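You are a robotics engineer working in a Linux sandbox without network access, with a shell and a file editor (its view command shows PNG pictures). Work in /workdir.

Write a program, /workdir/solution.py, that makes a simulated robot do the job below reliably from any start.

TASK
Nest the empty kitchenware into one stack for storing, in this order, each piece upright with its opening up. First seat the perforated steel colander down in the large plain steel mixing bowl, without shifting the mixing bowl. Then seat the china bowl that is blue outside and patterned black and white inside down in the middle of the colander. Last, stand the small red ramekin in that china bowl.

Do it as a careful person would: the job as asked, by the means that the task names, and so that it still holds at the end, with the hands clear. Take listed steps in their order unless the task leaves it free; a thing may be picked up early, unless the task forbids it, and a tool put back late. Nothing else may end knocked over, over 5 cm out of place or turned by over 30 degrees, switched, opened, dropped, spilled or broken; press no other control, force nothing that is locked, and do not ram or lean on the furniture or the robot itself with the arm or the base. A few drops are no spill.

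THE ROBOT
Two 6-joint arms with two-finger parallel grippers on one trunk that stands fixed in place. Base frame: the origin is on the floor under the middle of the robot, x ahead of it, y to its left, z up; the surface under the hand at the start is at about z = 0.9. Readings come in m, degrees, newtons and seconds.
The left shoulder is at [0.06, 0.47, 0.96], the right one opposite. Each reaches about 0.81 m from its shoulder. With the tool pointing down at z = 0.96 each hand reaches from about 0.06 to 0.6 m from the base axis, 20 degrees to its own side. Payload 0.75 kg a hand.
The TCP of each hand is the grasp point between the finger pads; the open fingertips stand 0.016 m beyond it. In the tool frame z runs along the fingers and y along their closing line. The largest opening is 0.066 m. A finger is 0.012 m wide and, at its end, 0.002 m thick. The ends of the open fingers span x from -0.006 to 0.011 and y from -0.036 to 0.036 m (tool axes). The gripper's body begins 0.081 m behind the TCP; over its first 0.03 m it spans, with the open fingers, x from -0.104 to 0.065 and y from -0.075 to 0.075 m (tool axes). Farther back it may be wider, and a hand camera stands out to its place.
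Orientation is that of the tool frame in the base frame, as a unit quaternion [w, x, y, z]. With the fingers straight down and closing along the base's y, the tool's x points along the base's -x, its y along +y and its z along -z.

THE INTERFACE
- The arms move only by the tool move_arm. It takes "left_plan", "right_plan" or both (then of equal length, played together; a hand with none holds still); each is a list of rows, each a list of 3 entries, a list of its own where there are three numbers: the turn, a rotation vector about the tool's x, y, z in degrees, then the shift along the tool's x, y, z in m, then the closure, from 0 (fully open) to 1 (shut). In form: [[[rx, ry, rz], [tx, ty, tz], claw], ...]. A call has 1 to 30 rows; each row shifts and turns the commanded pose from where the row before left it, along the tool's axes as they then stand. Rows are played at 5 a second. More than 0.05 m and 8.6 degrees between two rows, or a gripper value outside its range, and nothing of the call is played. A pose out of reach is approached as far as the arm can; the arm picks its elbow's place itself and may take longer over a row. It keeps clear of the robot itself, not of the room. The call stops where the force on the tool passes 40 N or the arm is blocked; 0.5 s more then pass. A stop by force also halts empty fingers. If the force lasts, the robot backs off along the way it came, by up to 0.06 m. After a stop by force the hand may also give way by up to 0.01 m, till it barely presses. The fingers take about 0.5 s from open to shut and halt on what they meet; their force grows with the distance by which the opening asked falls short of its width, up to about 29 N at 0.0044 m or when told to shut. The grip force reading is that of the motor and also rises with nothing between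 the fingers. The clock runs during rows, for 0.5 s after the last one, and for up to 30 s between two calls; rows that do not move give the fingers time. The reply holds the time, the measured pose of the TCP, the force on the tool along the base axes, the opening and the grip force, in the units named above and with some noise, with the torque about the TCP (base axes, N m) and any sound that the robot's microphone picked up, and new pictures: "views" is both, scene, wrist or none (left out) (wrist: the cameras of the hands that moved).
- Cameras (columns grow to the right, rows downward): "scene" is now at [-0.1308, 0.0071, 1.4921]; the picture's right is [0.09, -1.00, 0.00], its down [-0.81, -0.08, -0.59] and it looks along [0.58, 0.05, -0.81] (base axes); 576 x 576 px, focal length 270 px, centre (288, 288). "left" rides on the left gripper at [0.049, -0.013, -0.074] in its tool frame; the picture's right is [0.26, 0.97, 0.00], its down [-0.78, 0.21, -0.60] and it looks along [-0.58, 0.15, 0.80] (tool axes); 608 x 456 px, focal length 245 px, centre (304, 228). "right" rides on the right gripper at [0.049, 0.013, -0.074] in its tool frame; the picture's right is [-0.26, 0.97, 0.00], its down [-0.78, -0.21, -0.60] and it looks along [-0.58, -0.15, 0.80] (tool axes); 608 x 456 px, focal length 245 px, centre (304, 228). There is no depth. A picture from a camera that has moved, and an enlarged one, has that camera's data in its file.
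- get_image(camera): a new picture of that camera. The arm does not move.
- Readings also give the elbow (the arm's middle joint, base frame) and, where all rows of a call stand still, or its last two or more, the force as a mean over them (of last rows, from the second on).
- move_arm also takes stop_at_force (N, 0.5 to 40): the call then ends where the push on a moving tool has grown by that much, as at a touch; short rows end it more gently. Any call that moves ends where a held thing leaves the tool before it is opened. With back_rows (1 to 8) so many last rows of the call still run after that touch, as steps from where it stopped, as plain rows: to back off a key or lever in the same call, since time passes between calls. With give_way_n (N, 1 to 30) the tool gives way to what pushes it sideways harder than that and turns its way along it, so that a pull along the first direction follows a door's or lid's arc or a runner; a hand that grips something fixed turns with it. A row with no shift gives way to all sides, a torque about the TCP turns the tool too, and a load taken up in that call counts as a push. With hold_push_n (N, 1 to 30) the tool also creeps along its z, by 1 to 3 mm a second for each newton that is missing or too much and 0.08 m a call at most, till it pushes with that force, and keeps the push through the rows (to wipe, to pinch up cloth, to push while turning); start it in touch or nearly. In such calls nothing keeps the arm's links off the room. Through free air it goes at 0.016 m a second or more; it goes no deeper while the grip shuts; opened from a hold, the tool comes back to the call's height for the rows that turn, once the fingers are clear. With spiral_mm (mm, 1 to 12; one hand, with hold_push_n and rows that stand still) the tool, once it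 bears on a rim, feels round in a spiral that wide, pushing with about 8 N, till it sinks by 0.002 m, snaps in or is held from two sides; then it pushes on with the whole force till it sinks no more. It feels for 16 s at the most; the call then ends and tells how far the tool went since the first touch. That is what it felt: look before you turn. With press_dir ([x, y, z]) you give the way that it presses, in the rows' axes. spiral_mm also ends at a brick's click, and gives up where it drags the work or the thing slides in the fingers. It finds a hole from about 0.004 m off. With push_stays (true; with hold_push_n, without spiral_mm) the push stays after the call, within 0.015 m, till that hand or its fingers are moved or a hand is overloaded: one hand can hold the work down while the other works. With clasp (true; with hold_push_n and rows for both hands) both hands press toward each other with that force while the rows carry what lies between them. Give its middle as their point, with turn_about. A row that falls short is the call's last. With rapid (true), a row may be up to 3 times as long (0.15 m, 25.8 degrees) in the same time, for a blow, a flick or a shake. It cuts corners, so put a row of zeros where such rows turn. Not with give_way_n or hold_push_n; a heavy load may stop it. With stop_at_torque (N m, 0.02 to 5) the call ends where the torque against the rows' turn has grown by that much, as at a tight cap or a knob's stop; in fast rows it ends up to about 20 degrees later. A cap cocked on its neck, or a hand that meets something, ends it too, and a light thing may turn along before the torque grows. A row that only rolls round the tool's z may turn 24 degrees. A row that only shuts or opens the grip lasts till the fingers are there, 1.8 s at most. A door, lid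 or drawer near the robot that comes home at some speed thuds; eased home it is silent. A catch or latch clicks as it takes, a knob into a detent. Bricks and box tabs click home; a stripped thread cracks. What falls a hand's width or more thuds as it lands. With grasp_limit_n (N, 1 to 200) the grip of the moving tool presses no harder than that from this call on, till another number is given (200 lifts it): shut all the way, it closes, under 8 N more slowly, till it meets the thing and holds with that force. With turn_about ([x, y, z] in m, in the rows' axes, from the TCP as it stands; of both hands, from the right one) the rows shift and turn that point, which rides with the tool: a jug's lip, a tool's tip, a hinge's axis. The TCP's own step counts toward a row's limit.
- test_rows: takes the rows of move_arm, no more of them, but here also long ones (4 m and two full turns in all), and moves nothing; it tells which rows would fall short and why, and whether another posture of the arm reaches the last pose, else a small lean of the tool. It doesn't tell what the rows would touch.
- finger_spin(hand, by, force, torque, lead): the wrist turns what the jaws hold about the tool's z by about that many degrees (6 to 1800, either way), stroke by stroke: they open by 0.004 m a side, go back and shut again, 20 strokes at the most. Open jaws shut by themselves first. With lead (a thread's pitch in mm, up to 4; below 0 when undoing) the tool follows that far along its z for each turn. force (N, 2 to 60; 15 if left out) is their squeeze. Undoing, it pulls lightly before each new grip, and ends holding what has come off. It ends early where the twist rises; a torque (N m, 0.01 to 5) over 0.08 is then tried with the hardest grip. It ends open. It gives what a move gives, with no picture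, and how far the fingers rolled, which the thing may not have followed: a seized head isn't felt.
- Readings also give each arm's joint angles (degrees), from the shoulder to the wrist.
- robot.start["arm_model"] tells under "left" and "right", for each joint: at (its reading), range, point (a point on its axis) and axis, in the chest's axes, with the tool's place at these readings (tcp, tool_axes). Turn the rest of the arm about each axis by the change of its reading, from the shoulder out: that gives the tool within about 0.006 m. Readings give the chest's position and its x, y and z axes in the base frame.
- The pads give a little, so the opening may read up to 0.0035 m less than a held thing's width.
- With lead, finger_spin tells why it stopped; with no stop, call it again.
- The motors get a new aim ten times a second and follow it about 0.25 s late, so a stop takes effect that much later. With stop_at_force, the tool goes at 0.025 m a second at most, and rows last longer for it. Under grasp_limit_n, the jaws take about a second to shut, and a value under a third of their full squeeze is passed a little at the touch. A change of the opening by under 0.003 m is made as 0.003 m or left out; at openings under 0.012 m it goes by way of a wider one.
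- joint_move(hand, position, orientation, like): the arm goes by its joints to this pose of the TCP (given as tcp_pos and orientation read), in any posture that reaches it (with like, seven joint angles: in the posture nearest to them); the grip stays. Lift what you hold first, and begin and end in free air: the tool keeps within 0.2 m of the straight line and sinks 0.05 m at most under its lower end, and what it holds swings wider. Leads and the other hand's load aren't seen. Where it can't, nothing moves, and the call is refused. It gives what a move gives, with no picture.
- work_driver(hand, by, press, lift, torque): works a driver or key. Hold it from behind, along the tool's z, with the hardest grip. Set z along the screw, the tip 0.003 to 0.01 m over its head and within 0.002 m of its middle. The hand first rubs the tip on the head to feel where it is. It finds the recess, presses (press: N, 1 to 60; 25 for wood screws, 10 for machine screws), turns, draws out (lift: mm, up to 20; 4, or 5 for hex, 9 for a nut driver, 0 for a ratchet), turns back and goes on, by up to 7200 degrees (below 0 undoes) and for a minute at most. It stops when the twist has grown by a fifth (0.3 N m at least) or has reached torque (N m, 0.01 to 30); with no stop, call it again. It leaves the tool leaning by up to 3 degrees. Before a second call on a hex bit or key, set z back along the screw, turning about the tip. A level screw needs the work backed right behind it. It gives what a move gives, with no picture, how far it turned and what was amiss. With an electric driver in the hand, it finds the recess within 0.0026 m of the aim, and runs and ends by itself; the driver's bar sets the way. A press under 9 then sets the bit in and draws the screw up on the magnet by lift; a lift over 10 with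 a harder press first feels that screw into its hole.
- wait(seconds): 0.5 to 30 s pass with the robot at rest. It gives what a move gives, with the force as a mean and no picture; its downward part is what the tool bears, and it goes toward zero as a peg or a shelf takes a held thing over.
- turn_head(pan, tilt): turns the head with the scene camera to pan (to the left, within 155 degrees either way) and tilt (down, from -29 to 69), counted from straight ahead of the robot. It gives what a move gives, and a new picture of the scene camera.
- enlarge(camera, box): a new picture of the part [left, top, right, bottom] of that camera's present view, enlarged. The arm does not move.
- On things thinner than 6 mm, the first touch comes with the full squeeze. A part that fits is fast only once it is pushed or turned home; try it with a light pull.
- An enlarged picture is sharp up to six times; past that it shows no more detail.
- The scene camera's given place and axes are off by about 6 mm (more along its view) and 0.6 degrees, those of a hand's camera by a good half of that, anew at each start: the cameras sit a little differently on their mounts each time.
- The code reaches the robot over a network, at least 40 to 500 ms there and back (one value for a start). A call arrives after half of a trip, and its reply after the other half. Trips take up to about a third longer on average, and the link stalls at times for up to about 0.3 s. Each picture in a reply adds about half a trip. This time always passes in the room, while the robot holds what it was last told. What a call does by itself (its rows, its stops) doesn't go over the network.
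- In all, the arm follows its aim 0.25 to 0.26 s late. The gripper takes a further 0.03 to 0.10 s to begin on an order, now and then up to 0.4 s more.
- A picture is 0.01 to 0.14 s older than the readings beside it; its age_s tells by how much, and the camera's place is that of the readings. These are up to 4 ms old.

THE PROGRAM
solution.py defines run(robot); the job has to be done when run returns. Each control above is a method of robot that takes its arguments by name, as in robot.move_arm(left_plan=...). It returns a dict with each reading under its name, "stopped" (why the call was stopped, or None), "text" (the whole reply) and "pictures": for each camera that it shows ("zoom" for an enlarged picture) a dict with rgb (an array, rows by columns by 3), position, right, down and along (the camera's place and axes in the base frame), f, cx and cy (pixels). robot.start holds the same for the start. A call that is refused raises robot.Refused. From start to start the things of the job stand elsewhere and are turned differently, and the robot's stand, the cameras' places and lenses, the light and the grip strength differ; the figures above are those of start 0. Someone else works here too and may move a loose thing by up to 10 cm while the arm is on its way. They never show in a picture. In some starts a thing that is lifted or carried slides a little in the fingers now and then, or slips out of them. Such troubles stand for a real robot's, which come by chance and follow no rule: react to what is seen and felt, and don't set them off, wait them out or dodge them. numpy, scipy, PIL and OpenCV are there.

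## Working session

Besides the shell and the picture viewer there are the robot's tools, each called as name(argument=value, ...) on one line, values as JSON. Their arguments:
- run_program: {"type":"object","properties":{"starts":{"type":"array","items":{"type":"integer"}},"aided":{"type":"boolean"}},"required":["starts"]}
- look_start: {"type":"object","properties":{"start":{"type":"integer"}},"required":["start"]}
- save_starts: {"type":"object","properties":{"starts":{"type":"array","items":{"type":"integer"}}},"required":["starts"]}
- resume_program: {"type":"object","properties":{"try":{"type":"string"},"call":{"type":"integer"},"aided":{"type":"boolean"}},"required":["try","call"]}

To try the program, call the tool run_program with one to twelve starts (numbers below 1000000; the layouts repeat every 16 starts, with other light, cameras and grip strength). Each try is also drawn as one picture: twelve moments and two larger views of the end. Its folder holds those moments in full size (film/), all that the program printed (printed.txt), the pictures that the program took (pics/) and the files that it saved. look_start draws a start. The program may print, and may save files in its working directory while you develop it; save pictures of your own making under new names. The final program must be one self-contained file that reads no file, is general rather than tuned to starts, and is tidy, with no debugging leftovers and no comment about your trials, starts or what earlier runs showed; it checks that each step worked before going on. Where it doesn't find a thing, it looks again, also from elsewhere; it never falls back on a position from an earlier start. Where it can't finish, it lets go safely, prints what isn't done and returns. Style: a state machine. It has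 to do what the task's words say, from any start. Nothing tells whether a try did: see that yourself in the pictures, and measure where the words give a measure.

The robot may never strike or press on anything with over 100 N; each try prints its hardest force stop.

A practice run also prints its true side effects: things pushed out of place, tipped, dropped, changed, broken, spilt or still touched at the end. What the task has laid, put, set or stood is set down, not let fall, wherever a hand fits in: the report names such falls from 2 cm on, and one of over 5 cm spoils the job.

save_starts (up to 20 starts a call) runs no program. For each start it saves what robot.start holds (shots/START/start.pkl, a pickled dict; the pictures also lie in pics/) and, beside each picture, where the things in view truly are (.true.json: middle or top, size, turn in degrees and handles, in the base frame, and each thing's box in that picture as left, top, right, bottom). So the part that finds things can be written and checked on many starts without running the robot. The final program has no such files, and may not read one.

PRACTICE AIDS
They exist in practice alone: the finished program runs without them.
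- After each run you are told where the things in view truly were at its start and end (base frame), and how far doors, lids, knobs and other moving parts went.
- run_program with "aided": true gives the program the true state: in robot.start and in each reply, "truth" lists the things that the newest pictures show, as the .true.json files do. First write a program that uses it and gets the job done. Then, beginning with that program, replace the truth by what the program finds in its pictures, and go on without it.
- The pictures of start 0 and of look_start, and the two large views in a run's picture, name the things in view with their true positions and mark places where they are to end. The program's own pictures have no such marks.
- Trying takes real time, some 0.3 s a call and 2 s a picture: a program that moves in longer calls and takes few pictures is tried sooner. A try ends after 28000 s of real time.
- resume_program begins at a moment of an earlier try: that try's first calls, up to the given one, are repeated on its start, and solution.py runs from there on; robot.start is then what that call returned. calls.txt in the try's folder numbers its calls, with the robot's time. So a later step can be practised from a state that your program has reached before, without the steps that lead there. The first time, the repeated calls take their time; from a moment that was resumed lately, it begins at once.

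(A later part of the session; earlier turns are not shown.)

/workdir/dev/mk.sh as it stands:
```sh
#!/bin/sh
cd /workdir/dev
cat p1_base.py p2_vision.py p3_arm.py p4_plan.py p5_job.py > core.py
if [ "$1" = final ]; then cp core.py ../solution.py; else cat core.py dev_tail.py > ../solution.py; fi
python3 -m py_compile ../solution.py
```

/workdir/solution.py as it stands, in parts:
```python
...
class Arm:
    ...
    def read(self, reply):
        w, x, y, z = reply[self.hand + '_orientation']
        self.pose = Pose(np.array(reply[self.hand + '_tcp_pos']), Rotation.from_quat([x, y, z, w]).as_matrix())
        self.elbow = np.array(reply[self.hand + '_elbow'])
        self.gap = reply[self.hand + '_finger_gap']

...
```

run_program(starts=[312,313,314,315,316,317], aided=true)

```text
start 312: the program ran to its end; ended at 168 s after 109 calls; force stops 0; side effects: mixing bowl was pushed out of place; picture: runs/041_start312/film.png
truly, at the start (base frame, m): colander middle [0.41, 0.23, 0.962], turned -90.0 degrees; steel mixing bowl middle [0.4, -0.05, 0.962], turned -90.0 degrees; serving bowl middle [0.39, -0.369, 0.937], turned 27.0 degrees; ramekin middle [0.644, -0.27, 0.923], turned 148.0 degrees; hot plate knob middle [0.57, 0.437, 0.942], turned to -90.0 degrees (shut -90.0, open 90.0); tea towel middle [0.365, 0.761, 0.903], its own corners [[0.265, 0.634, 0.901], [0.271, 0.634, 0.903], [0.27, 0.642, 0.904], [0.267, 0.645, 0.907]], 26% lying open; blender pulse button middle [0.603, -0.08, 0.949], slid to -0.0 (shut 0.0, open 0.003); left table drawer middle [0.449, 0.54, 0.765], slid to 0.0 (shut 0.0, open 0.34); blender lid middle [0.695, -0.049, 1.248], turned 89.0 degrees; clear filler cap middle [0.695, -0.048, 1.245],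 turned 89.0 degrees; saucepan middle [0.664, 0.548, 1.032], turned 142.0 degrees; blender jar middle [0.695, -0.061, 1.138], turned 89.0 degrees; blender speed dial middle [0.599, -0.034, 0.948], turned to -60.0 degrees (shut -60.0, open 60.0)
truly, at the end (base frame, m): colander middle [0.426, 0.08, 0.974], turned -89.0 degrees; steel mixing bowl middle [0.426, 0.08, 0.962], turned -91.0 degrees; serving bowl middle [0.429, 0.078, 0.971], turned -50.0 degrees; ramekin middle [0.644, -0.27, 0.923], turned 148.0 degrees; pork rind middle [0.555, -0.525, 0.946], turned -73.0 degrees; pork rind middle [0.581, -0.526, 0.957], turned -104.0 degrees; pork rind middle [0.586, -0.48, 0.934], turned -150.0 degrees; pork rind middle [0.581, -0.535, 0.939], turned -68.0 degrees; pork rind middle [0.608, -0.467, 0.948], turned -142.0 degrees; pork rind middle [0.604, -0.492, 0.945], turned -147.0 degrees; pork rind middle [0.587, -0.567, 0.931], turned -36.0 degrees; pork rind middle [0.604, -0.515, 0.933], turned -166.0 degrees; pork rind middle [0.6, -0.579, 0.95], turned -49.0 degrees; pork rind middle [0.621, -0.543, 0.958], turned 22.0 degrees; pork rind middle [0.619, -0.53, 0.941], turned 174.0 degrees; large glass bowl middle [0.615, -0.525, 0.938], turned -90.0 degrees
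truly, parts that move: hot plate knob turns from -90 (shut) to 90 (open) degrees: -90 at the start, -90 to -90 on the way, -90 at the end; blender pulse button slides from 0 (shut) to 3 (open) mm: -0 at the start, -0 to -0 on the way, -0 at the end; left table drawer slides from 0 (shut) to 340 (open) mm: 0 at the start, 0 to 0 on the way, 0 at the end; blender speed dial turns from -60 (shut) to 60 (open) degrees: -60 at the start, -60 to -60 on the way, -60 at the end; middle table drawer slides from 0 (shut) to 340 (open) mm: 0 at the start, 0 to 0 on the way, 0 at the end; right table drawer slides from 0 (shut) to 340 (open) mm: 0 at the start, 0 to 0 on the way, 0 at the end
LOST carry 0.22 tcp [ 350. -145. 1144.] ('mix', [0.421, 0.081, 0.962], 0) ('chi', [0.373, -0.122, 1.049], 54)
china bowl: lost on purpose
china bowl: a move ended early: stopped in row 18 (right hand): the held thing left the tool; the commanded pose is now the measured one
The stack is not where it was.
Not done: nesting the ramekin.

start 313: the program ran to its end; ended at 104 s after 78 calls; force stops 0; side effects: none; picture: runs/041_start313/film.png
truly, at the start (base frame, m): colander middle [0.41, 0.28, 0.962], turned -90.0 degrees; steel mixing bowl middle [0.4, 0.0, 0.962], turned -90.0 degrees; serving bowl middle [0.331, -0.352, 0.937], turned -52.0 degrees; ramekin middle [0.652, -0.199, 0.923], turned 77.0 degrees; hot plate knob middle [0.57, 0.487, 0.942], turned to -90.0 degrees (shut -90.0, open 90.0); tea towel middle [0.365, 0.811, 0.903], its own corners [[0.265, 0.684, 0.901], [0.271, 0.684, 0.903], [0.27, 0.692, 0.904], [0.267, 0.695, 0.907]], 26% lying open; left table drawer middle [0.449, 0.59, 0.765], slid to 0.0 (shut 0.0, open 0.34); saucepan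 middle [0.664, 0.598, 1.032], turned 142.0 degrees; blender lid middle [0.695, 0.001, 1.248], turned 89.0 degrees; clear filler cap middle [0.695, 0.002, 1.245], turned 89.0 degrees; blender jar middle [0.695, -0.011, 1.138], turned 89.0 degrees
truly, at the end (base frame, m): colander middle [0.401, -0.001, 0.974], turned -72.0 degrees; steel mixing bowl middle [0.401, 0.0, 0.962], turned -90.0 degrees; serving bowl middle [0.401, 0.003, 0.971], turned -111.0 degrees; ramekin middle [0.652, -0.199, 0.923], turned 77.0 degrees; pork rind middle [0.581, -0.476, 0.957], turned -104.0 degrees; hot plate knob middle [0.57, 0.487, 0.942], turned to -90.0 degrees (shut -90.0, open 90.0); pork rind middle [0.581, -0.485, 0.939], turned -68.0 degrees; pork rind middle [0.587, -0.517, 0.931], turned -36.0 degrees; pork rind middle [0.6, -0.529, 0.95], turned -49.0 degrees; pork rind middle [0.621, -0.493, 0.958], turned 22.0 degrees; pork rind middle [0.613, -0.508, 0.941], turned -25.0 degrees; large glass bowl middle [0.615, -0.475, 0.938], turned -90.0 degrees; pork rind middle [0.634, -0.528, 0.949], turned -23.0 degrees; pork rind middle [0.638, -0.454, 0.944], turned 141.0 degrees; pork rind middle [0.652, -0.448, 0.963], turned 115.0 degrees; pork rind middle [0.649, -0.498, 0.943], turned 63.0 degrees
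truly, parts that move: hot plate knob turns from -90 (shut) to 90 (open) degrees: -90 at the start, -90 to -90 on the way, -90 at the end; left table drawer slides from 0 (shut) to 340 (open) mm: 0 at the start, 0 to 0 on the way, 0 at the end; blender speed dial turns from -60 (shut) to 60 (open) degrees: -60 at the start, -60 to -60 on the way, -60 at the end; blender pulse button slides from 0 (shut) to 3 (open) mm: -0 at the start, -0 to -0 on the way, -0 at the end; middle table drawer slides from 0 (shut) to 340 (open) mm: 0 at the start, 0 to 0 on the way, 0 at the end; right table drawer slides from 0 (shut) to 340 (open) mm: 0 at the start, 0 to 0 on the way, 0 at the end
LOST carry 0.55 tcp [ 329.  -76. 1159.] ('mix', [0.401, 0.0, 0.962], 0) ('chi', [0.401, 0.003, 0.971], 3)
china bowl: lost on purpose
Not done: nesting the ramekin.

start 314: the program ran to its end; ended at 233 s after 157 calls; force stops 0; side effects: none; picture: runs/041_start314/film.png
truly, at the start (base frame, m): colander middle [0.41, 0.23, 0.962], turned -90.0 degrees; steel mixing bowl middle [0.378, -0.082, 0.962], turned 1.0 degrees; serving bowl middle [0.326, -0.382, 0.937], turned 96.0 degrees; ramekin middle [0.643, -0.227, 0.923], turned 154.0 degrees; hot plate knob middle [0.57, 0.437, 0.942], turned to -90.0 degrees (shut -90.0, open 90.0); tea towel middle [0.365, 0.761, 0.903], its own corners [[0.265, 0.634, 0.901], [0.271, 0.634, 0.903], [0.27, 0.642, 0.904], [0.267, 0.645, 0.907]], 26% lying open; left table drawer middle [0.449, 0.54, 0.765], slid to 0.0 (shut 0.0, open 0.34); saucepan middle [0.664, 0.548, 1.032], turned 142.0 degrees; blender pulse button middle [0.603, -0.08, 0.949], slid to -0.0 (shut 0.0, open 0.003)
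truly, at the end (base frame, m): colander middle [0.369, -0.047, 0.974], turned -54.0 degrees; steel mixing bowl middle [0.369, -0.047, 0.962], turned 24.0 degrees; serving bowl middle [0.369, -0.043, 0.971], turned -101.0 degrees; ramekin middle [0.643, -0.227, 0.923], turned 154.0 degrees; pork rind middle [0.555, -0.525, 0.946], turned -73.0 degrees; pork rind middle [0.581, -0.526, 0.957], turned -104.0 degrees; pork rind middle [0.586, -0.48, 0.934], turned -150.0 degrees; pork rind middle [0.581, -0.535, 0.939], turned -68.0 degrees; pork rind middle [0.608, -0.467, 0.948], turned -142.0 degrees; pork rind middle [0.604, -0.492, 0.945], turned -147.0 degrees; pork rind middle [0.587, -0.567, 0.931], turned -36.0 degrees; pork rind middle [0.604, -0.515, 0.933], turned -166.0 degrees; pork rind middle [0.6, -0.579, 0.95], turned -49.0 degrees; pork rind middle [0.621, -0.543, 0.958], turned 22.0 degrees; pork rind middle [0.619, -0.53, 0.941], turned 174.0 degrees; pork rind middle [0.613, -0.558, 0.941], turned -25.0 degrees
truly, parts that move: hot plate knob turns from -90 (shut) to 90 (open) degrees: -90 at the start, -90 to -90 on the way, -90 at the end; left table drawer slides from 0 (shut) to 340 (open) mm: 0 at the start, 0 to 0 on the way, 0 at the end; blender pulse button slides from 0 (shut) to 3 (open) mm: -0 at the start, -0 to -0 on the way, -0 at the end; blender speed dial turns from -60 (shut) to 60 (open) degrees: -60 at the start, -60 to -60 on the way, -60 at the end; middle table drawer slides from 0 (shut) to 340 (open) mm: 0 at the start, 0 to 0 on the way, 0 at the end; right table drawer slides from 0 (shut) to 340 (open) mm: 0 at the start, 0 to 0 on the way, 0 at the end
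colander: it is not where it was
LOST carry 0.33 tcp [ 334. -165. 1151.] ('mix', [0.369, -0.047, 0.962], 0) ('chi', [0.406, -0.159, 1.091], 52)
china bowl: lost on purpose
china bowl: a move ended early: stopped in row 12 (right hand): the held thing left the tool; the commanded pose is now the measured one
Not done: nesting the ramekin.

start 315: the program ran to its end; ended at 98 s after 70 calls; force stops 0; side effects: none; picture: runs/041_start315/film.png
truly, at the start (base frame, m): colander middle [0.41, 0.28, 0.962], turned -90.0 degrees; steel mixing bowl middle [0.4, 0.0, 0.962], turned -90.0 degrees; serving bowl middle [0.362, -0.327, 0.937], turned 75.0 degrees; ramekin middle [0.614, -0.273, 0.923], turned -94.0 degrees; pork rind middle [0.555, -0.475, 0.946], turned -72.0 degrees; pork rind middle [0.581, -0.476, 0.957], turned -104.0 degrees; hot plate knob middle [0.57, 0.487, 0.942], turned to -90.0 degrees (shut -90.0, open 90.0); pork rind middle [0.581, -0.485, 0.939], turned -68.0 degrees; pork rind middle [0.586, -0.43, 0.934], turned -150.0 degrees; pork rind middle [0.587, -0.517, 0.931], turned -36.0 degrees; pork rind middle [0.6, -0.529, 0.95], turned -49.0 degrees; pork rind middle [0.604, -0.441, 0.945], turned -147.0 degrees; pork rind middle [0.608, -0.417, 0.948], turned -142.0 degrees; pork rind middle [0.604, -0.464, 0.933], turned -166.0 degrees; pork rind middle [0.621, -0.493, 0.958], turned 22.0 degrees; pork rind middle [0.614, -0.508, 0.941], turned -25.0 degrees
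truly, at the end (base frame, m): colander middle [0.399, -0.001, 0.974], turned -80.0 degrees; steel mixing bowl middle [0.4, -0.001, 0.962], turned -89.0 degrees; serving bowl middle [0.399, 0.001, 0.971], turned 16.0 degrees; ramekin middle [0.614, -0.273, 0.923], turned -94.0 degrees; pork rind middle [0.555, -0.475, 0.946], turned -72.0 degrees; pork rind middle [0.581, -0.476, 0.957], turned -104.0 degrees; hot plate knob middle [0.57, 0.487, 0.942], turned to -90.0 degrees (shut -90.0, open 90.0); pork rind middle [0.581, -0.485, 0.939], turned -68.0 degrees; pork rind middle [0.587, -0.517, 0.931], turned -36.0 degrees; pork rind middle [0.6, -0.529, 0.95], turned -49.0 degrees; pork rind middle [0.608, -0.417, 0.948], turned -142.0 degrees; pork rind middle [0.621, -0.493, 0.958], turned 22.0 degrees; pork rind middle [0.614, -0.508, 0.941], turned -25.0 degrees; pork rind middle [0.619, -0.48, 0.941], turned 174.0 degrees; large glass bowl middle [0.615, -0.475, 0.938], turned -90.0 degrees; pork rind middle [0.638, -0.454, 0.944], turned 141.0 degrees
truly, parts that move: hot plate knob turns from -90 (shut) to 90 (open) degrees: -90 at the start, -90 to -90 on the way, -90 at the end; left table drawer slides from 0 (shut) to 340 (open) mm: 0 at the start, 0 to 0 on the way, 0 at the end; blender speed dial turns from -60 (shut) to 60 (open) degrees: -60 at the start, -60 to -60 on the way, -60 at the end; blender pulse button slides from 0 (shut) to 3 (open) mm: -0 at the start, -0 to -0 on the way, -0 at the end; middle table drawer slides from 0 (shut) to 340 (open) mm: 0 at the start, 0 to 0 on the way, 0 at the end; right table drawer slides from 0 (shut) to 340 (open) mm: 0 at the start, 0 to 0 on the way, 0 at the end
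LOST carry 0.66 tcp [ 328.  -62. 1142.] ('mix', [0.4, -0.001, 0.962], 0) ('chi', [0.399, 0.001, 0.971], 3)
china bowl: lost on purpose
Not done: nesting the ramekin.

start 316: the program ran to its end; ended at 174 s after 98 calls; force stops 0; side effects: none; picture: runs/041_start316/film.png
truly, at the start (base frame, m): colander middle [0.46, 0.28, 0.962], turned -90.0 degrees; steel mixing bowl middle [0.45, 0.0, 0.962], turned -90.0 degrees; serving bowl middle [0.448, -0.295, 0.937], turned -179.0 degrees; ramekin middle [0.696, -0.283, 0.923], turned 78.0 degrees; hot plate knob middle [0.62, 0.487, 0.942], turned to -90.0 degrees (shut -90.0, open 90.0); tea towel middle [0.415, 0.811, 0.903], its own corners [[0.315, 0.684, 0.901], [0.321, 0.684, 0.903], [0.32, 0.692, 0.904], [0.317, 0.695, 0.907]], 26% lying open
truly, at the end (base frame, m): colander middle [0.452, 0.0, 0.974], turned -88.0 degrees; steel mixing bowl middle [0.452, 0.0, 0.962], turned -91.0 degrees; serving bowl middle [0.455, -0.001, 0.971], turned 149.0 degrees; ramekin middle [0.696, -0.283, 0.923], turned 78.0 degrees; pork rind middle [0.631, -0.476, 0.957], turned -104.0 degrees; pork rind middle [0.631, -0.485, 0.939], turned -68.0 degrees; pork rind middle [0.637, -0.517, 0.931], turned -36.0 degrees; pork rind middle [0.65, -0.529, 0.95], turned -49.0 degrees; pork rind middle [0.654, -0.442, 0.945], turned -147.0 degrees; pork rind middle [0.671, -0.493, 0.958], turned 22.0 degrees; pork rind middle [0.663, -0.508, 0.941], turned -25.0 degrees; pork rind middle [0.669, -0.48, 0.941], turned 174.0 degrees; large glass bowl middle [0.665, -0.475, 0.938], turned -90.0 degrees
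truly, parts that move: hot plate knob turns from -90 (shut) to 90 (open) degrees: -90 at the start, -90 to -90 on the way, -90 at the end; left table drawer slides from 0 (shut) to 340 (open) mm: 0 at the start, 0 to 0 on the way, 0 at the end; blender speed dial turns from -60 (shut) to 60 (open) degrees: -60 at the start, -60 to -60 on the way, -60 at the end; blender pulse button slides from 0 (shut) to 3 (open) mm: -0 at the start, -0 to -0 on the way, -0 at the end; middle table drawer slides from 0 (shut) to 340 (open) mm: 0 at the start, 0 to 0 on the way, 0 at the end; right table drawer slides from 0 (shut) to 340 (open) mm: 0 at the start, 0 to 0 on the way, 0 at the end
LOST lift 0.94 tcp [ 441. -393. 1142.] ('mix', [0.451, -0.001, 0.962], 0) ('chi', [0.432, -0.419, 0.937], 0)
china bowl: lost on purpose
Not done: nesting the ramekin.

start 317: the program ran to its end; ended at 154 s after 107 calls; force stops 0; side effects: none; picture: runs/041_start317/film.png
truly, at the start (base frame, m): colander middle [0.41, 0.28, 0.962], turned -90.0 degrees; steel mixing bowl middle [0.4, 0.0, 0.962], turned -90.0 degrees; serving bowl middle [0.379, -0.328, 0.937], turned 103.0 degrees; ramekin middle [0.568, -0.256, 0.923], turned -26.0 degrees; pork rind middle [0.555, -0.475, 0.946], turned -72.0 degrees; pork rind middle [0.581, -0.476, 0.957], turned -104.0 degrees; hot plate knob middle [0.57, 0.487, 0.942], turned to -90.0 degrees (shut -90.0, open 90.0); pork rind middle [0.581, -0.485, 0.939], turned -68.0 degrees; pork rind middle [0.586, -0.43, 0.934], turned -150.0 degrees; pork rind middle [0.587, -0.517, 0.931], turned -36.0 degrees; pork rind middle [0.6, -0.529, 0.95], turned -49.0 degrees; pork rind middle [0.604, -0.441, 0.945],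 turned -147.0 degrees; pork rind middle [0.608, -0.417, 0.948], turned -142.0 degrees; pork rind middle [0.604, -0.464, 0.933], turned -166.0 degrees; pork rind middle [0.621, -0.493, 0.958], turned 22.0 degrees; pork rind middle [0.614, -0.508, 0.941], turned -25.0 degrees
truly, at the end (base frame, m): colander middle [0.4, 0.0, 0.974], turned -76.0 degrees; steel mixing bowl middle [0.4, 0.0, 0.962], turned -89.0 degrees; serving bowl middle [0.401, -0.005, 0.971], turned 84.0 degrees; ramekin middle [0.568, -0.256, 0.923], turned -26.0 degrees; pork rind middle [0.555, -0.475, 0.946], turned -72.0 degrees; pork rind middle [0.581, -0.476, 0.957], turned -104.0 degrees; pork rind middle [0.581, -0.485, 0.939], turned -68.0 degrees; pork rind middle [0.587, -0.517, 0.931], turned -36.0 degrees; pork rind middle [0.6, -0.529, 0.95], turned -49.0 degrees; pork rind middle [0.604, -0.441, 0.945], turned -147.0 degrees; pork rind middle [0.608, -0.417, 0.948], turned -142.0 degrees; pork rind middle [0.604, -0.464, 0.933], turned -166.0 degrees; pork rind middle [0.621, -0.493, 0.958], turned 22.0 degrees; pork rind middle [0.614, -0.508, 0.941], turned -25.0 degrees; pork rind middle [0.619, -0.48, 0.941], turned 174.0 degrees; large glass bowl middle [0.615, -0.475, 0.938], turned -90.0 degrees
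truly, parts that move: hot plate knob turns from -90 (shut) to 90 (open) degrees: -90 at the start, -90 to -90 on the way, -90 at the end; left table drawer slides from 0 (shut) to 340 (open) mm: 0 at the start, 0 to 0 on the way, 0 at the end; blender speed dial turns from -60 (shut) to 60 (open) degrees: -60 at the start, -60 to -60 on the way, -60 at the end; blender pulse button slides from 0 (shut) to 3 (open) mm: -0 at the start, -0 to -0 on the way, -0 at the end; middle table drawer slides from 0 (shut) to 340 (open) mm: 0 at the start, 0 to 0 on the way, 0 at the end; right table drawer slides from 0 (shut) to 340 (open) mm: 0 at the start, 0 to 0 on the way, 0 at the end
china bowl: it is not where it was
LOST lift 0.79 tcp [ 394. -490. 1148.] ('mix', [0.4, 0.0, 0.962], 0) ('chi', [0.394, -0.5, 0.937], 0)
china bowl: lost on purpose
Not done: nesting the ramekin.
```

```bash
cd /workdir/runs; for d in $(ls -d 0[12]*_start* ); do f=$d/dev.txt; [ -f $f ] || f=$d/printed.txt; if ! grep -q "LOST" $f; then grep -H -E "^(china bowl|ramekin): (.*left the tool|it is not in the fingers|it hangs|it has slid)|hangs askew" $f | cut -c1-150; fi; done; grep -n -B12 -A14 "^LOST" 041_start312/dev.txt | cut -c1-200
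```

```text
010_start29/dev.txt:china bowl: a move was stopped: stopped in row 1 (right hand): the held thing left the tool; the commanded pose is now the measure
010_start6/dev.txt:china bowl: it is not in the fingers
011_start17/dev.txt:china bowl: it is not in the fingers
011_start22/dev.txt:ramekin: a move ended early: stopped in row 6 (right hand): the held thing left the tool; the commanded pose is now the measured o
011_start72/dev.txt:china bowl: a move ended early: stopped in row 7 (right hand): the held thing left the tool; the commanded pose is now the measure
012_start109/dev.txt:china bowl: it is not in the fingers
013_start29/dev.txt:ramekin: a move ended early: stopped in row 8 (right hand): the held thing left the tool; the commanded pose is now the measured o
013_start29/dev.txt:ramekin: a move ended early: stopped in row 13 (right hand): the held thing left the tool; the commanded pose is now the measured 
014_start29/dev.txt:ramekin: a move ended early: stopped in row 7 (right hand): the held thing left the tool; the commanded pose is now the measured o
014_start29/dev.txt:ramekin: a move ended early: stopped in row 8 (right hand): the held thing left the tool; the commanded pose is now the measured o
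016_start1000/printed.txt:china bowl: it is not in the fingers
016_start1001/printed.txt:china bowl: a move ended early: stopped in row 4 (right hand): the held thing left the tool; the commanded pose is now the m
016_start1006/printed.txt:china bowl: it is not in the fingers
016_start1006/printed.txt:china bowl: a move ended early: stopped in row 13 (right hand): the held thing left the tool; the commanded pose is now the 
016_start1009/printed.txt:ramekin: it is not in the fingers
018_start1000/dev.txt:china bowl: it is not in the fingers
020_start1001/dev.txt:china bowl: it hangs askew in the fingers
021_start1000/dev.txt:china bowl: it hangs askew in the fingers
021_start1001/dev.txt:china bowl: it hangs askew in the fingers
021_start110/dev.txt:china bowl: it is not in the fingers
021_start110/dev.txt:china bowl: a move ended early: stopped in row 11 (right hand): the held thing left the tool; the commanded pose is now the measu
021_start110/dev.txt:china bowl: it hangs askew in the fingers
021_start110/dev.txt:ramekin: a move ended early: stopped in row 9 (right hand): the held thing left the tool; the commanded pose is now the measured 
021_start110/dev.txt:ramekin: a move ended early: stopped in row 11 (right hand): the held thing left the tool; the commanded pose is now the measured
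022_start202/dev.txt:ramekin: a move ended early: stopped in row 19 (right hand): the held thing left the tool; the commanded pose is now the measured
022_start202/dev.txt:ramekin: a move ended early: stopped in row 9 (right hand): the held thing left the tool; the commanded pose is now the measured 
022_start202/dev.txt:ramekin: a move ended early: stopped in row 11 (right hand): the held thing left the tool; the commanded pose is now the measured
022_start203/dev.txt:ramekin: it is not in the fingers
022_start204/dev.txt:ramekin: a move ended early: stopped in row 9 (right hand): the held thing left the tool; the commanded pose is now the measured 
022_start205/dev.txt:china bowl: it hangs askew in the fingers
022_start205/dev.txt:china bowl: a move ended early: stopped in row 4 (right hand): the held thing left the tool; the commanded pose is now the measur
022_start205/dev.txt:china bowl: a move ended early: stopped in row 11 (right hand): the held thing left the tool; the commanded pose is now the measu
022_start208/dev.txt:ramekin: a move ended early: stopped in row 7 (right hand): the held thing left the tool; the commanded pose is now the measured 
022_start211/dev.txt:china bowl: it is not in the fingers
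023_start205/dev.txt:china bowl: it hangs askew in the fingers
023_start205/dev.txt:china bowl: a move ended early: stopped in row 4 (right hand): the held thing left the tool; the commanded pose is now the measur
024_start205/dev.txt:china bowl: it hangs askew in the fingers
024_start205/dev.txt:china bowl: a move ended early: stopped in row 22 (right hand): the held thing left the tool; the commanded pose is now the measu
025_start215/dev.txt:china bowl: a move ended early: stopped in row 21 (right hand): the held thing left the tool; the commanded pose is now the measu
025_start217/dev.txt:china bowl: a move ended early: stopped in row 14 (right hand): the held thing left the tool; the commanded pose is now the measu
025_start219/dev.txt:ramekin: a move ended early: stopped in row 7 (right hand): the held thing left the tool; the commanded pose is now the measured 
025_start219/dev.txt:ramekin: a move ended early: stopped in row 1 (right hand): the held thing left the tool; the commanded pose is now the measured 
025_start221/dev.txt:china bowl: it is not in the fingers
025_start223/dev.txt:china bowl: a move ended early: stopped in row 10 (right hand): the held thing left the tool; the commanded pose is now the measu
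025_start223/dev.txt:china bowl: a move ended early: stopped in row 10 (right hand): the held thing left the tool; the commanded pose is now the measu
025_start223/dev.txt:china bowl: it hangs askew in the fingers
027_start1014/printed.txt:china bowl: it is not in the fingers
027_start1018/printed.txt:china bowl: a move ended early: stopped in row 11 (right hand): the held thing left the tool; the commanded pose is now the 
027_start1020/printed.txt:china bowl: a move ended early: stopped in row 11 (right hand): the held thing left the tool; the commanded pose is now the 
027_start1022/printed.txt:china bowl: a move ended early: stopped in row 14 (right hand): the held thing left the tool; the commanded pose is now the 
85-== grasp china bowl t=77.2
86-   #55 r t=79.1 p=[ 389.5 -463.8  960.7] lag=[ 0.4  1.  -7. ] F=12 gap=8.8 over=-139 
87-== lift china bowl t=79.1
88-   #56 r t=82.8 p=[ 388.6 -468.  1139. ] lag=[-0.7 -2.7 -3.6] F=24 gap=8.5 over=-20 
89-   #57 fit chi r s=0.69 move=[ 2.7  3.9 -4.3] axis=[-0.1  2.9] err=[ 1.3 -0.5 -7.1] true=[ 389. -376. 1115.] tilt 2
90-== carry china bowl t=82.8
91-      plan_seating side 0 tip 11 foot [ 0.   0.  12.6] now [ -16.6 -317.4  131.1] grip [r 93 d 26 [19. 10.]] read [r 93 d 34 [19. 10.]]
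92-   #58 r t=84.9 p=[ 404.1 -395.8 1133.9] lag=[ 4.5 -4.4 -7.7] F=16 gap=8.5 over=-46 
93-   #59 r t=88.0 p=[ 349.4 -146.6 1142.2] lag=[-1.3 -5.1  0.6] F=21 gap=21.1 over=-62 
94-   #60 r t=89.9 p=[ 349.3 -145.8 1143.6] lag=[-0.1  0.8  1.4] F=19 gap=30.6 over=-63 
95-   #61 r t=96.4 p=[ 349.9 -144.9 1144.2] lag=[0.5 1.7 2. ] F=12 gap=30.6 over=-63 
96-   #62 r t=98.1 p=[ 350.1 -144.9 1144.2] lag=[0.7 1.7 2. ] F=10 gap=20.7 over=-63 
97:LOST carry 0.22 tcp [ 350. -145. 1144.] ('mix', [0.421, 0.081, 0.962], 0) ('chi', [0.373, -0.122, 1.049], 54)
98-china bowl: lost on purpose
99-== recover china bowl t=98.1
100-== put_back china bowl t=98.1
101-   #64 r t=103.1 p=[ 397.1 -289.2 1230.8] lag=[  7.8 176.1  -5.8] F=12 gap=0.0 over=-16 stopped in row 18 (right hand): the held thing left the tool; the commanded pose is now the measured one hea
102-china bowl: a move ended early: stopped in row 18 (right hand): the held thing left the tool; the commanded pose is now the measured one
103-== recover china bowl t=103.1
104-   #65 r t=105.0 p=[ 397.2 -289.1 1230.6] lag=[ 0.1  0.1 -0.2] F=9 gap=13.9 over=-17 
105-   #66 r t=107.3 p=[ 299.8 -469.4 1159. ] lag=[-0.1  0.6 -1. ] F=16 gap=13.9 over=-43 
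106-   #67 l t=110.4 p=[ 296.5  470.1 1164.6] lag=[-3.6  0.1  4.6] F=7 gap=66.0 over=-43 
107-== locate china bowl t=110.4
108-   #69 fit chi s s=0.11 FAIL move=[ 1.3 -4.3  2. ] axis=[-1.3  1.8] err=[ 45.1 276.9  37.1] true=[ 364. -343.  937.] tilt 0
109-   #69 fit chi s s=0.28 FAIL move=[-16.4 -19.  -17. ] axis=[ 8.1 21.7] err=[ 21.3 249.1  21.3] true=[ 364. -343.  937.] tilt 0
110-   #71 fit chi s s=0.98 move=[ 1.9 -1.2 -0.1] axis=[-0.3  0.4] err=[ 8.1 -8.5  0.4] true=[ 364. -343.  937.] tilt 0
111-      colour_match 0.78
```

```bash
cd /workdir/runs; for d in 020_start1001 021_start1000 021_start1001 021_start110 022_start205 025_start223; do echo "#### $d"; grep -B7 -A4 "hangs askew" $d/dev.txt | grep -v "plan_" | cut -c1-170; grep "END mix" $d/dev.txt; grep -m1 "fit mix" $d/dev.txt | sed 's/.*true=//'; done
```

```text
#### 020_start1001
POSE [0.3396, -0.4375, 0.9688] [-0.11784321800146921, 3.0670248053540274, 0.44656377347925175] 0.0076
   #2 fit col s s=0.73 move=[ 4.2 -0.8 -0.6] axis=[3.2 0.5] err=[ 0.7 -1.4 -0.5] true=[400.  -1. 974.] tilt 3
== lift china bowl t=82.0
   #3 r t=87.1 p=[ 345.5 -438.2 1143.3] lag=[ 0.4 -1.2 -5.8] F=21 gap=19.3 over=-24 
china bowl: it hangs askew in the fingers
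== recover china bowl t=87.1
== put_back china bowl t=87.1
   #4 r t=91.8 p=[ 345.7 -438.9 1010. ] lag=[ 0.6 -1.9 -1.2] F=4 gap=5.2 over=-114 
   #5 r t=95.2 p=[ 344.  -440.3  973.4] lag=[ 5.  -4.7  3.4] F=25 gap=2.5 over=-178 
 END mixing bowl [0.401, 0.001, 0.962] tilt 0 [0.9, 1.025]
#### 021_start1000
   #76 r t=109.5 p=[ 337.8 -135.5 1134.9] lag=[-1.3 -3.4 -4.1] F=22 gap=7.4 over=-70 
   #77 r t=110.7 p=[ 337.9 -135.3 1135. ] lag=[-1.2 -3.2 -4. ] F=13 gap=8.2 over=-70 
   #78 r t=112.0 p=[ 338.  -134.5 1135.9] lag=[-1.1 -2.4 -3.1] F=19 gap=9.6 over=-70 
   #79 r t=113.2 p=[ 338.  -134.4 1136. ] lag=[-1.1 -2.3 -3. ] F=13 gap=10.4 over=-70 
   #80 r t=114.5 p=[ 338.1 -134.3 1136.1] lag=[-1.  -2.2 -2.9] F=13 gap=15.0 over=-70 
   #81 r t=115.5 p=[ 338.2 -134.2 1136.2] lag=[-0.9 -2.1 -2.8] F=12 gap=15.4 over=-70 
china bowl: it hangs askew in the fingers
== recover china bowl t=115.5
== put_back china bowl t=115.5
   #82 r t=122.2 p=[ 366.8 -501.3 1224.2] lag=[ 8.6 -6.3 -8.8] F=19 gap=15.4 over=-1 
   #83 r t=123.8 p=[ 338.4 -550.  1225. ] lag=[ 7.2 -6.7 -7.9] F=21 gap=15.4 over=6 
 END mixing bowl [0.4, -0.05, 0.962] tilt 0 [0.9, 1.025]
[400. -50. 962.] tilt 0
#### 021_start1001
   #54 fit chi r s=0.80 move=[ 4.   5.1 -7. ] axis=[-0.6  5. ] err=[1.  4.  3.1] true=[ 337. -351. 1116.] tilt 8
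   #55 r t=89.7 p=[ 362.8  -88.4 1152. ] lag=[ 0.1 -2.9 -2.4] F=32 gap=7.4 over=-16 
   #56 r t=91.2 p=[ 363.8  -87.7 1151.3] lag=[ 1.1 -2.2 -3.1] F=21 gap=11.3 over=-16 
   #57 r t=92.5 p=[ 363.7  -87.5 1151.4] lag=[ 1. -2. -3.] F=16 gap=12.1 over=-16 
   #58 r t=93.9 p=[ 363.5  -87.3 1151.4] lag=[ 0.8 -1.8 -3. ] F=17 gap=13.1 over=-16 
   #59 r t=95.2 p=[ 363.6  -87.2 1151.4] lag=[ 0.9 -1.7 -3. ] F=14 gap=13.1 over=-16 
china bowl: it hangs askew in the fingers
== recover china bowl t=95.2
== put_back china bowl t=95.2
   #60 r t=101.9 p=[ 351.3 -439.5 1242.6] lag=[ 9.5 -3.5 -7.5] F=23 gap=13.9 over=5 
   #61 r t=102.9 p=[ 351.2 -440.  1242.5] lag=[ 9.4 -4.  -7.6] F=21 gap=13.9 over=5 
 END mixing bowl [0.4, -0.001, 0.962] tilt 0 [0.9, 1.025]
[400.   0. 962.] tilt 0
#### 021_start110
   #108 r t=182.6 p=[ 413.8  -39.8 1128.3] lag=[-1.6 -1.6 -8.8] F=31 gap=8.3 over=-17 
   #109 r t=183.9 p=[ 415.2  -38.4 1129.3] lag=[-0.2 -0.2 -7.8] F=28 gap=10.6 over=-17 
   #110 r t=185.3 p=[ 415.3  -38.3 1129.5] lag=[-0.1 -0.1 -7.6] F=29 gap=10.6 over=-17 
   #111 r t=186.7 p=[ 415.4  -38.1 1129.4] lag=[ 0.   0.1 -7.7] F=33 gap=12.7 over=-17 
   #112 r t=188.1 p=[ 415.5  -37.9 1129.5] lag=[ 0.1  0.3 -7.6] F=19 gap=13.4 over=-17 
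   #113 r t=189.3 p=[ 415.4  -37.8 1129.6] lag=[ 0.   0.4 -7.5] F=19 gap=13.3 over=-17 
china bowl: it hangs askew in the fingers
== recover china bowl t=189.3
== put_back china bowl t=189.3
   #114 r t=191.5 p=[ 422.5  -29.8 1186.2] lag=[  3.4 371.3 -49.9] F=11 gap=13.3 over=4 stopped in row 8 (right hand): the force on the tool passed its limit at 40 N (the
china bowl: a move ended early: stopped in row 8 (right hand): the force on the tool passed its limit at 40 N (the readings are from after the stop); the commanded pose i
 END mixing bowl [0.5, -0.001, 0.962] tilt 0 [0.9, 1.025]
[500.   0. 962.] tilt 0
#### 022_start205
   #63 fit chi r s=0.99 move=[ 4.6 -6.8 -3.1] axis=[-0.   2.2] err=[-5.2 -6.1 -2.6] true=[ 378. -417.  937.] tilt 0
   #64 r t=101.7 p=[ 366.4 -514.3  973.7] lag=[ 0.7 -0.9  4.7] F=8 gap=46.0 over=-165 
   #65 r t=103.2 p=[ 365.2 -511.6  965. ] lag=[ 0.6 -1.4  4.4] F=8 gap=46.0 over=-170 
== grasp china bowl t=103.2
   #66 r t=105.2 p=[ 365.6 -510.8  964.9] lag=[ 1.  -0.6  4.3] F=6 gap=9.0 over=-170 
== lift china bowl t=105.2
   #67 r t=109.2 p=[ 364.  -512.3 1144.5] lag=[-1.6 -0.6 -2.1] F=22 gap=20.7 over=-49 
china bowl: it hangs askew in the fingers
== recover china bowl t=109.2
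== put_back china bowl t=109.2
   #68 r t=113.3 p=[ 368.3 -520.6 1054.9] lag=[ 2.7 -8.9 53. ] F=8 gap=6.2 over=-143 stopped in row 17 (right hand): the force on the tool passed its limit at 40 N (the r
china bowl: a move ended early: stopped in row 17 (right hand): the force on the tool passed its limit at 40 N (the readings are from after the stop); the commanded pose 
 END mixing bowl [0.4, -0.001, 0.962] tilt 0 [0.9, 1.025]
[400.   0. 962.] tilt 0
#### 025_start223
   #89 fit chi r s=0.90 move=[ 6.3  7.9 16.2] axis=[-1.8 -5.3] err=[ 9.9 14.7 16.9] true=[ 301. -454.  937.] tilt 0
   #90 r t=139.6 p=[ 292.9 -532.9  984.4] lag=[ 0.8 -0.8  4.3] F=7 gap=46.0 over=-147 
   #91 r t=141.2 p=[ 293.2 -530.3  971.1] lag=[-0.  -1.6  2.9] F=7 gap=46.0 over=-154 
== grasp china bowl t=141.2
   #92 r t=143.1 p=[ 294.  -528.9  971. ] lag=[ 0.8 -0.2  2.8] F=5 gap=9.4 over=-154 
== lift china bowl t=143.1
   #93 r t=147.2 p=[ 292.8 -526.9 1166.3] lag=[-2.3 -1.7 -0.9] F=18 gap=17.4 over=-32 
china bowl: it hangs askew in the fingers
== recover china bowl t=147.2
== put_back china bowl t=147.2
   #94 r t=153.9 p=[ 304.7 -477.2 1023.2] lag=[ 1.6 -0.8  1.1] F=3 gap=13.8 over=-133 
   #95 r t=156.2 p=[ 296.3 -515.3  993.2] lag=[0.5 1.1 2.3] F=4 gap=8.3 over=-143 
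 END mixing bowl [0.401, -0.05, 0.962] tilt 0 [0.9, 1.025]
[400. -50. 962.] tilt 0
```

```bash
cd /workdir/dev; ./mk.sh final; cat > lint.py <<'E'
import ast,re,collections
s=open('/workdir/solution.py').read(); t=ast.parse(s)
words=collections.Counter(re.findall(r'[A-Za-z_]\w*',s))
defs=set()
for n in ast.walk(t):
    if isinstance(n,(ast.FunctionDef,ast.ClassDef)): defs.add(n.name)
    if isinstance(n,ast.Name) and isinstance(n.ctx,ast.Store): defs.add(n.id)
    if isinstance(n,ast.Attribute) and isinstance(n.ctx,ast.Store): defs.add(n.attr)
    if isinstance(n,ast.alias): defs.add(n.asname or n.name)
    if isinstance(n,ast.arg): defs.add(n.arg)
print('once:',[d for d in defs if words[d]<2])
for f in ast.walk(t):
    if isinstance(f,ast.FunctionDef):
        st={n.id for n in ast.walk(f) if isinstance(n,ast.Name) and isinstance(n.ctx,ast.Store)}|{a.arg for a in f.args.args}
        ld={n.id for n in ast.walk(f) if isinstance(n,ast.Name) and isinstance(n.ctx,ast.Load)}
        if st-ld-{'_','self'}: print(f.name,st-ld-{'_','self'})
print('long',[i for i,l in enumerate(s.split('\n'),1) if len(l)>120], len(s.split('\n')),'lines')
print(re.findall(r'open\(|pickle|truth|start \d|trial|debug',s))
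E
python3 lint.py; cp ../solution.py solution_v3.py
```

```text
once: []
long [] 1407 lines
[]
```

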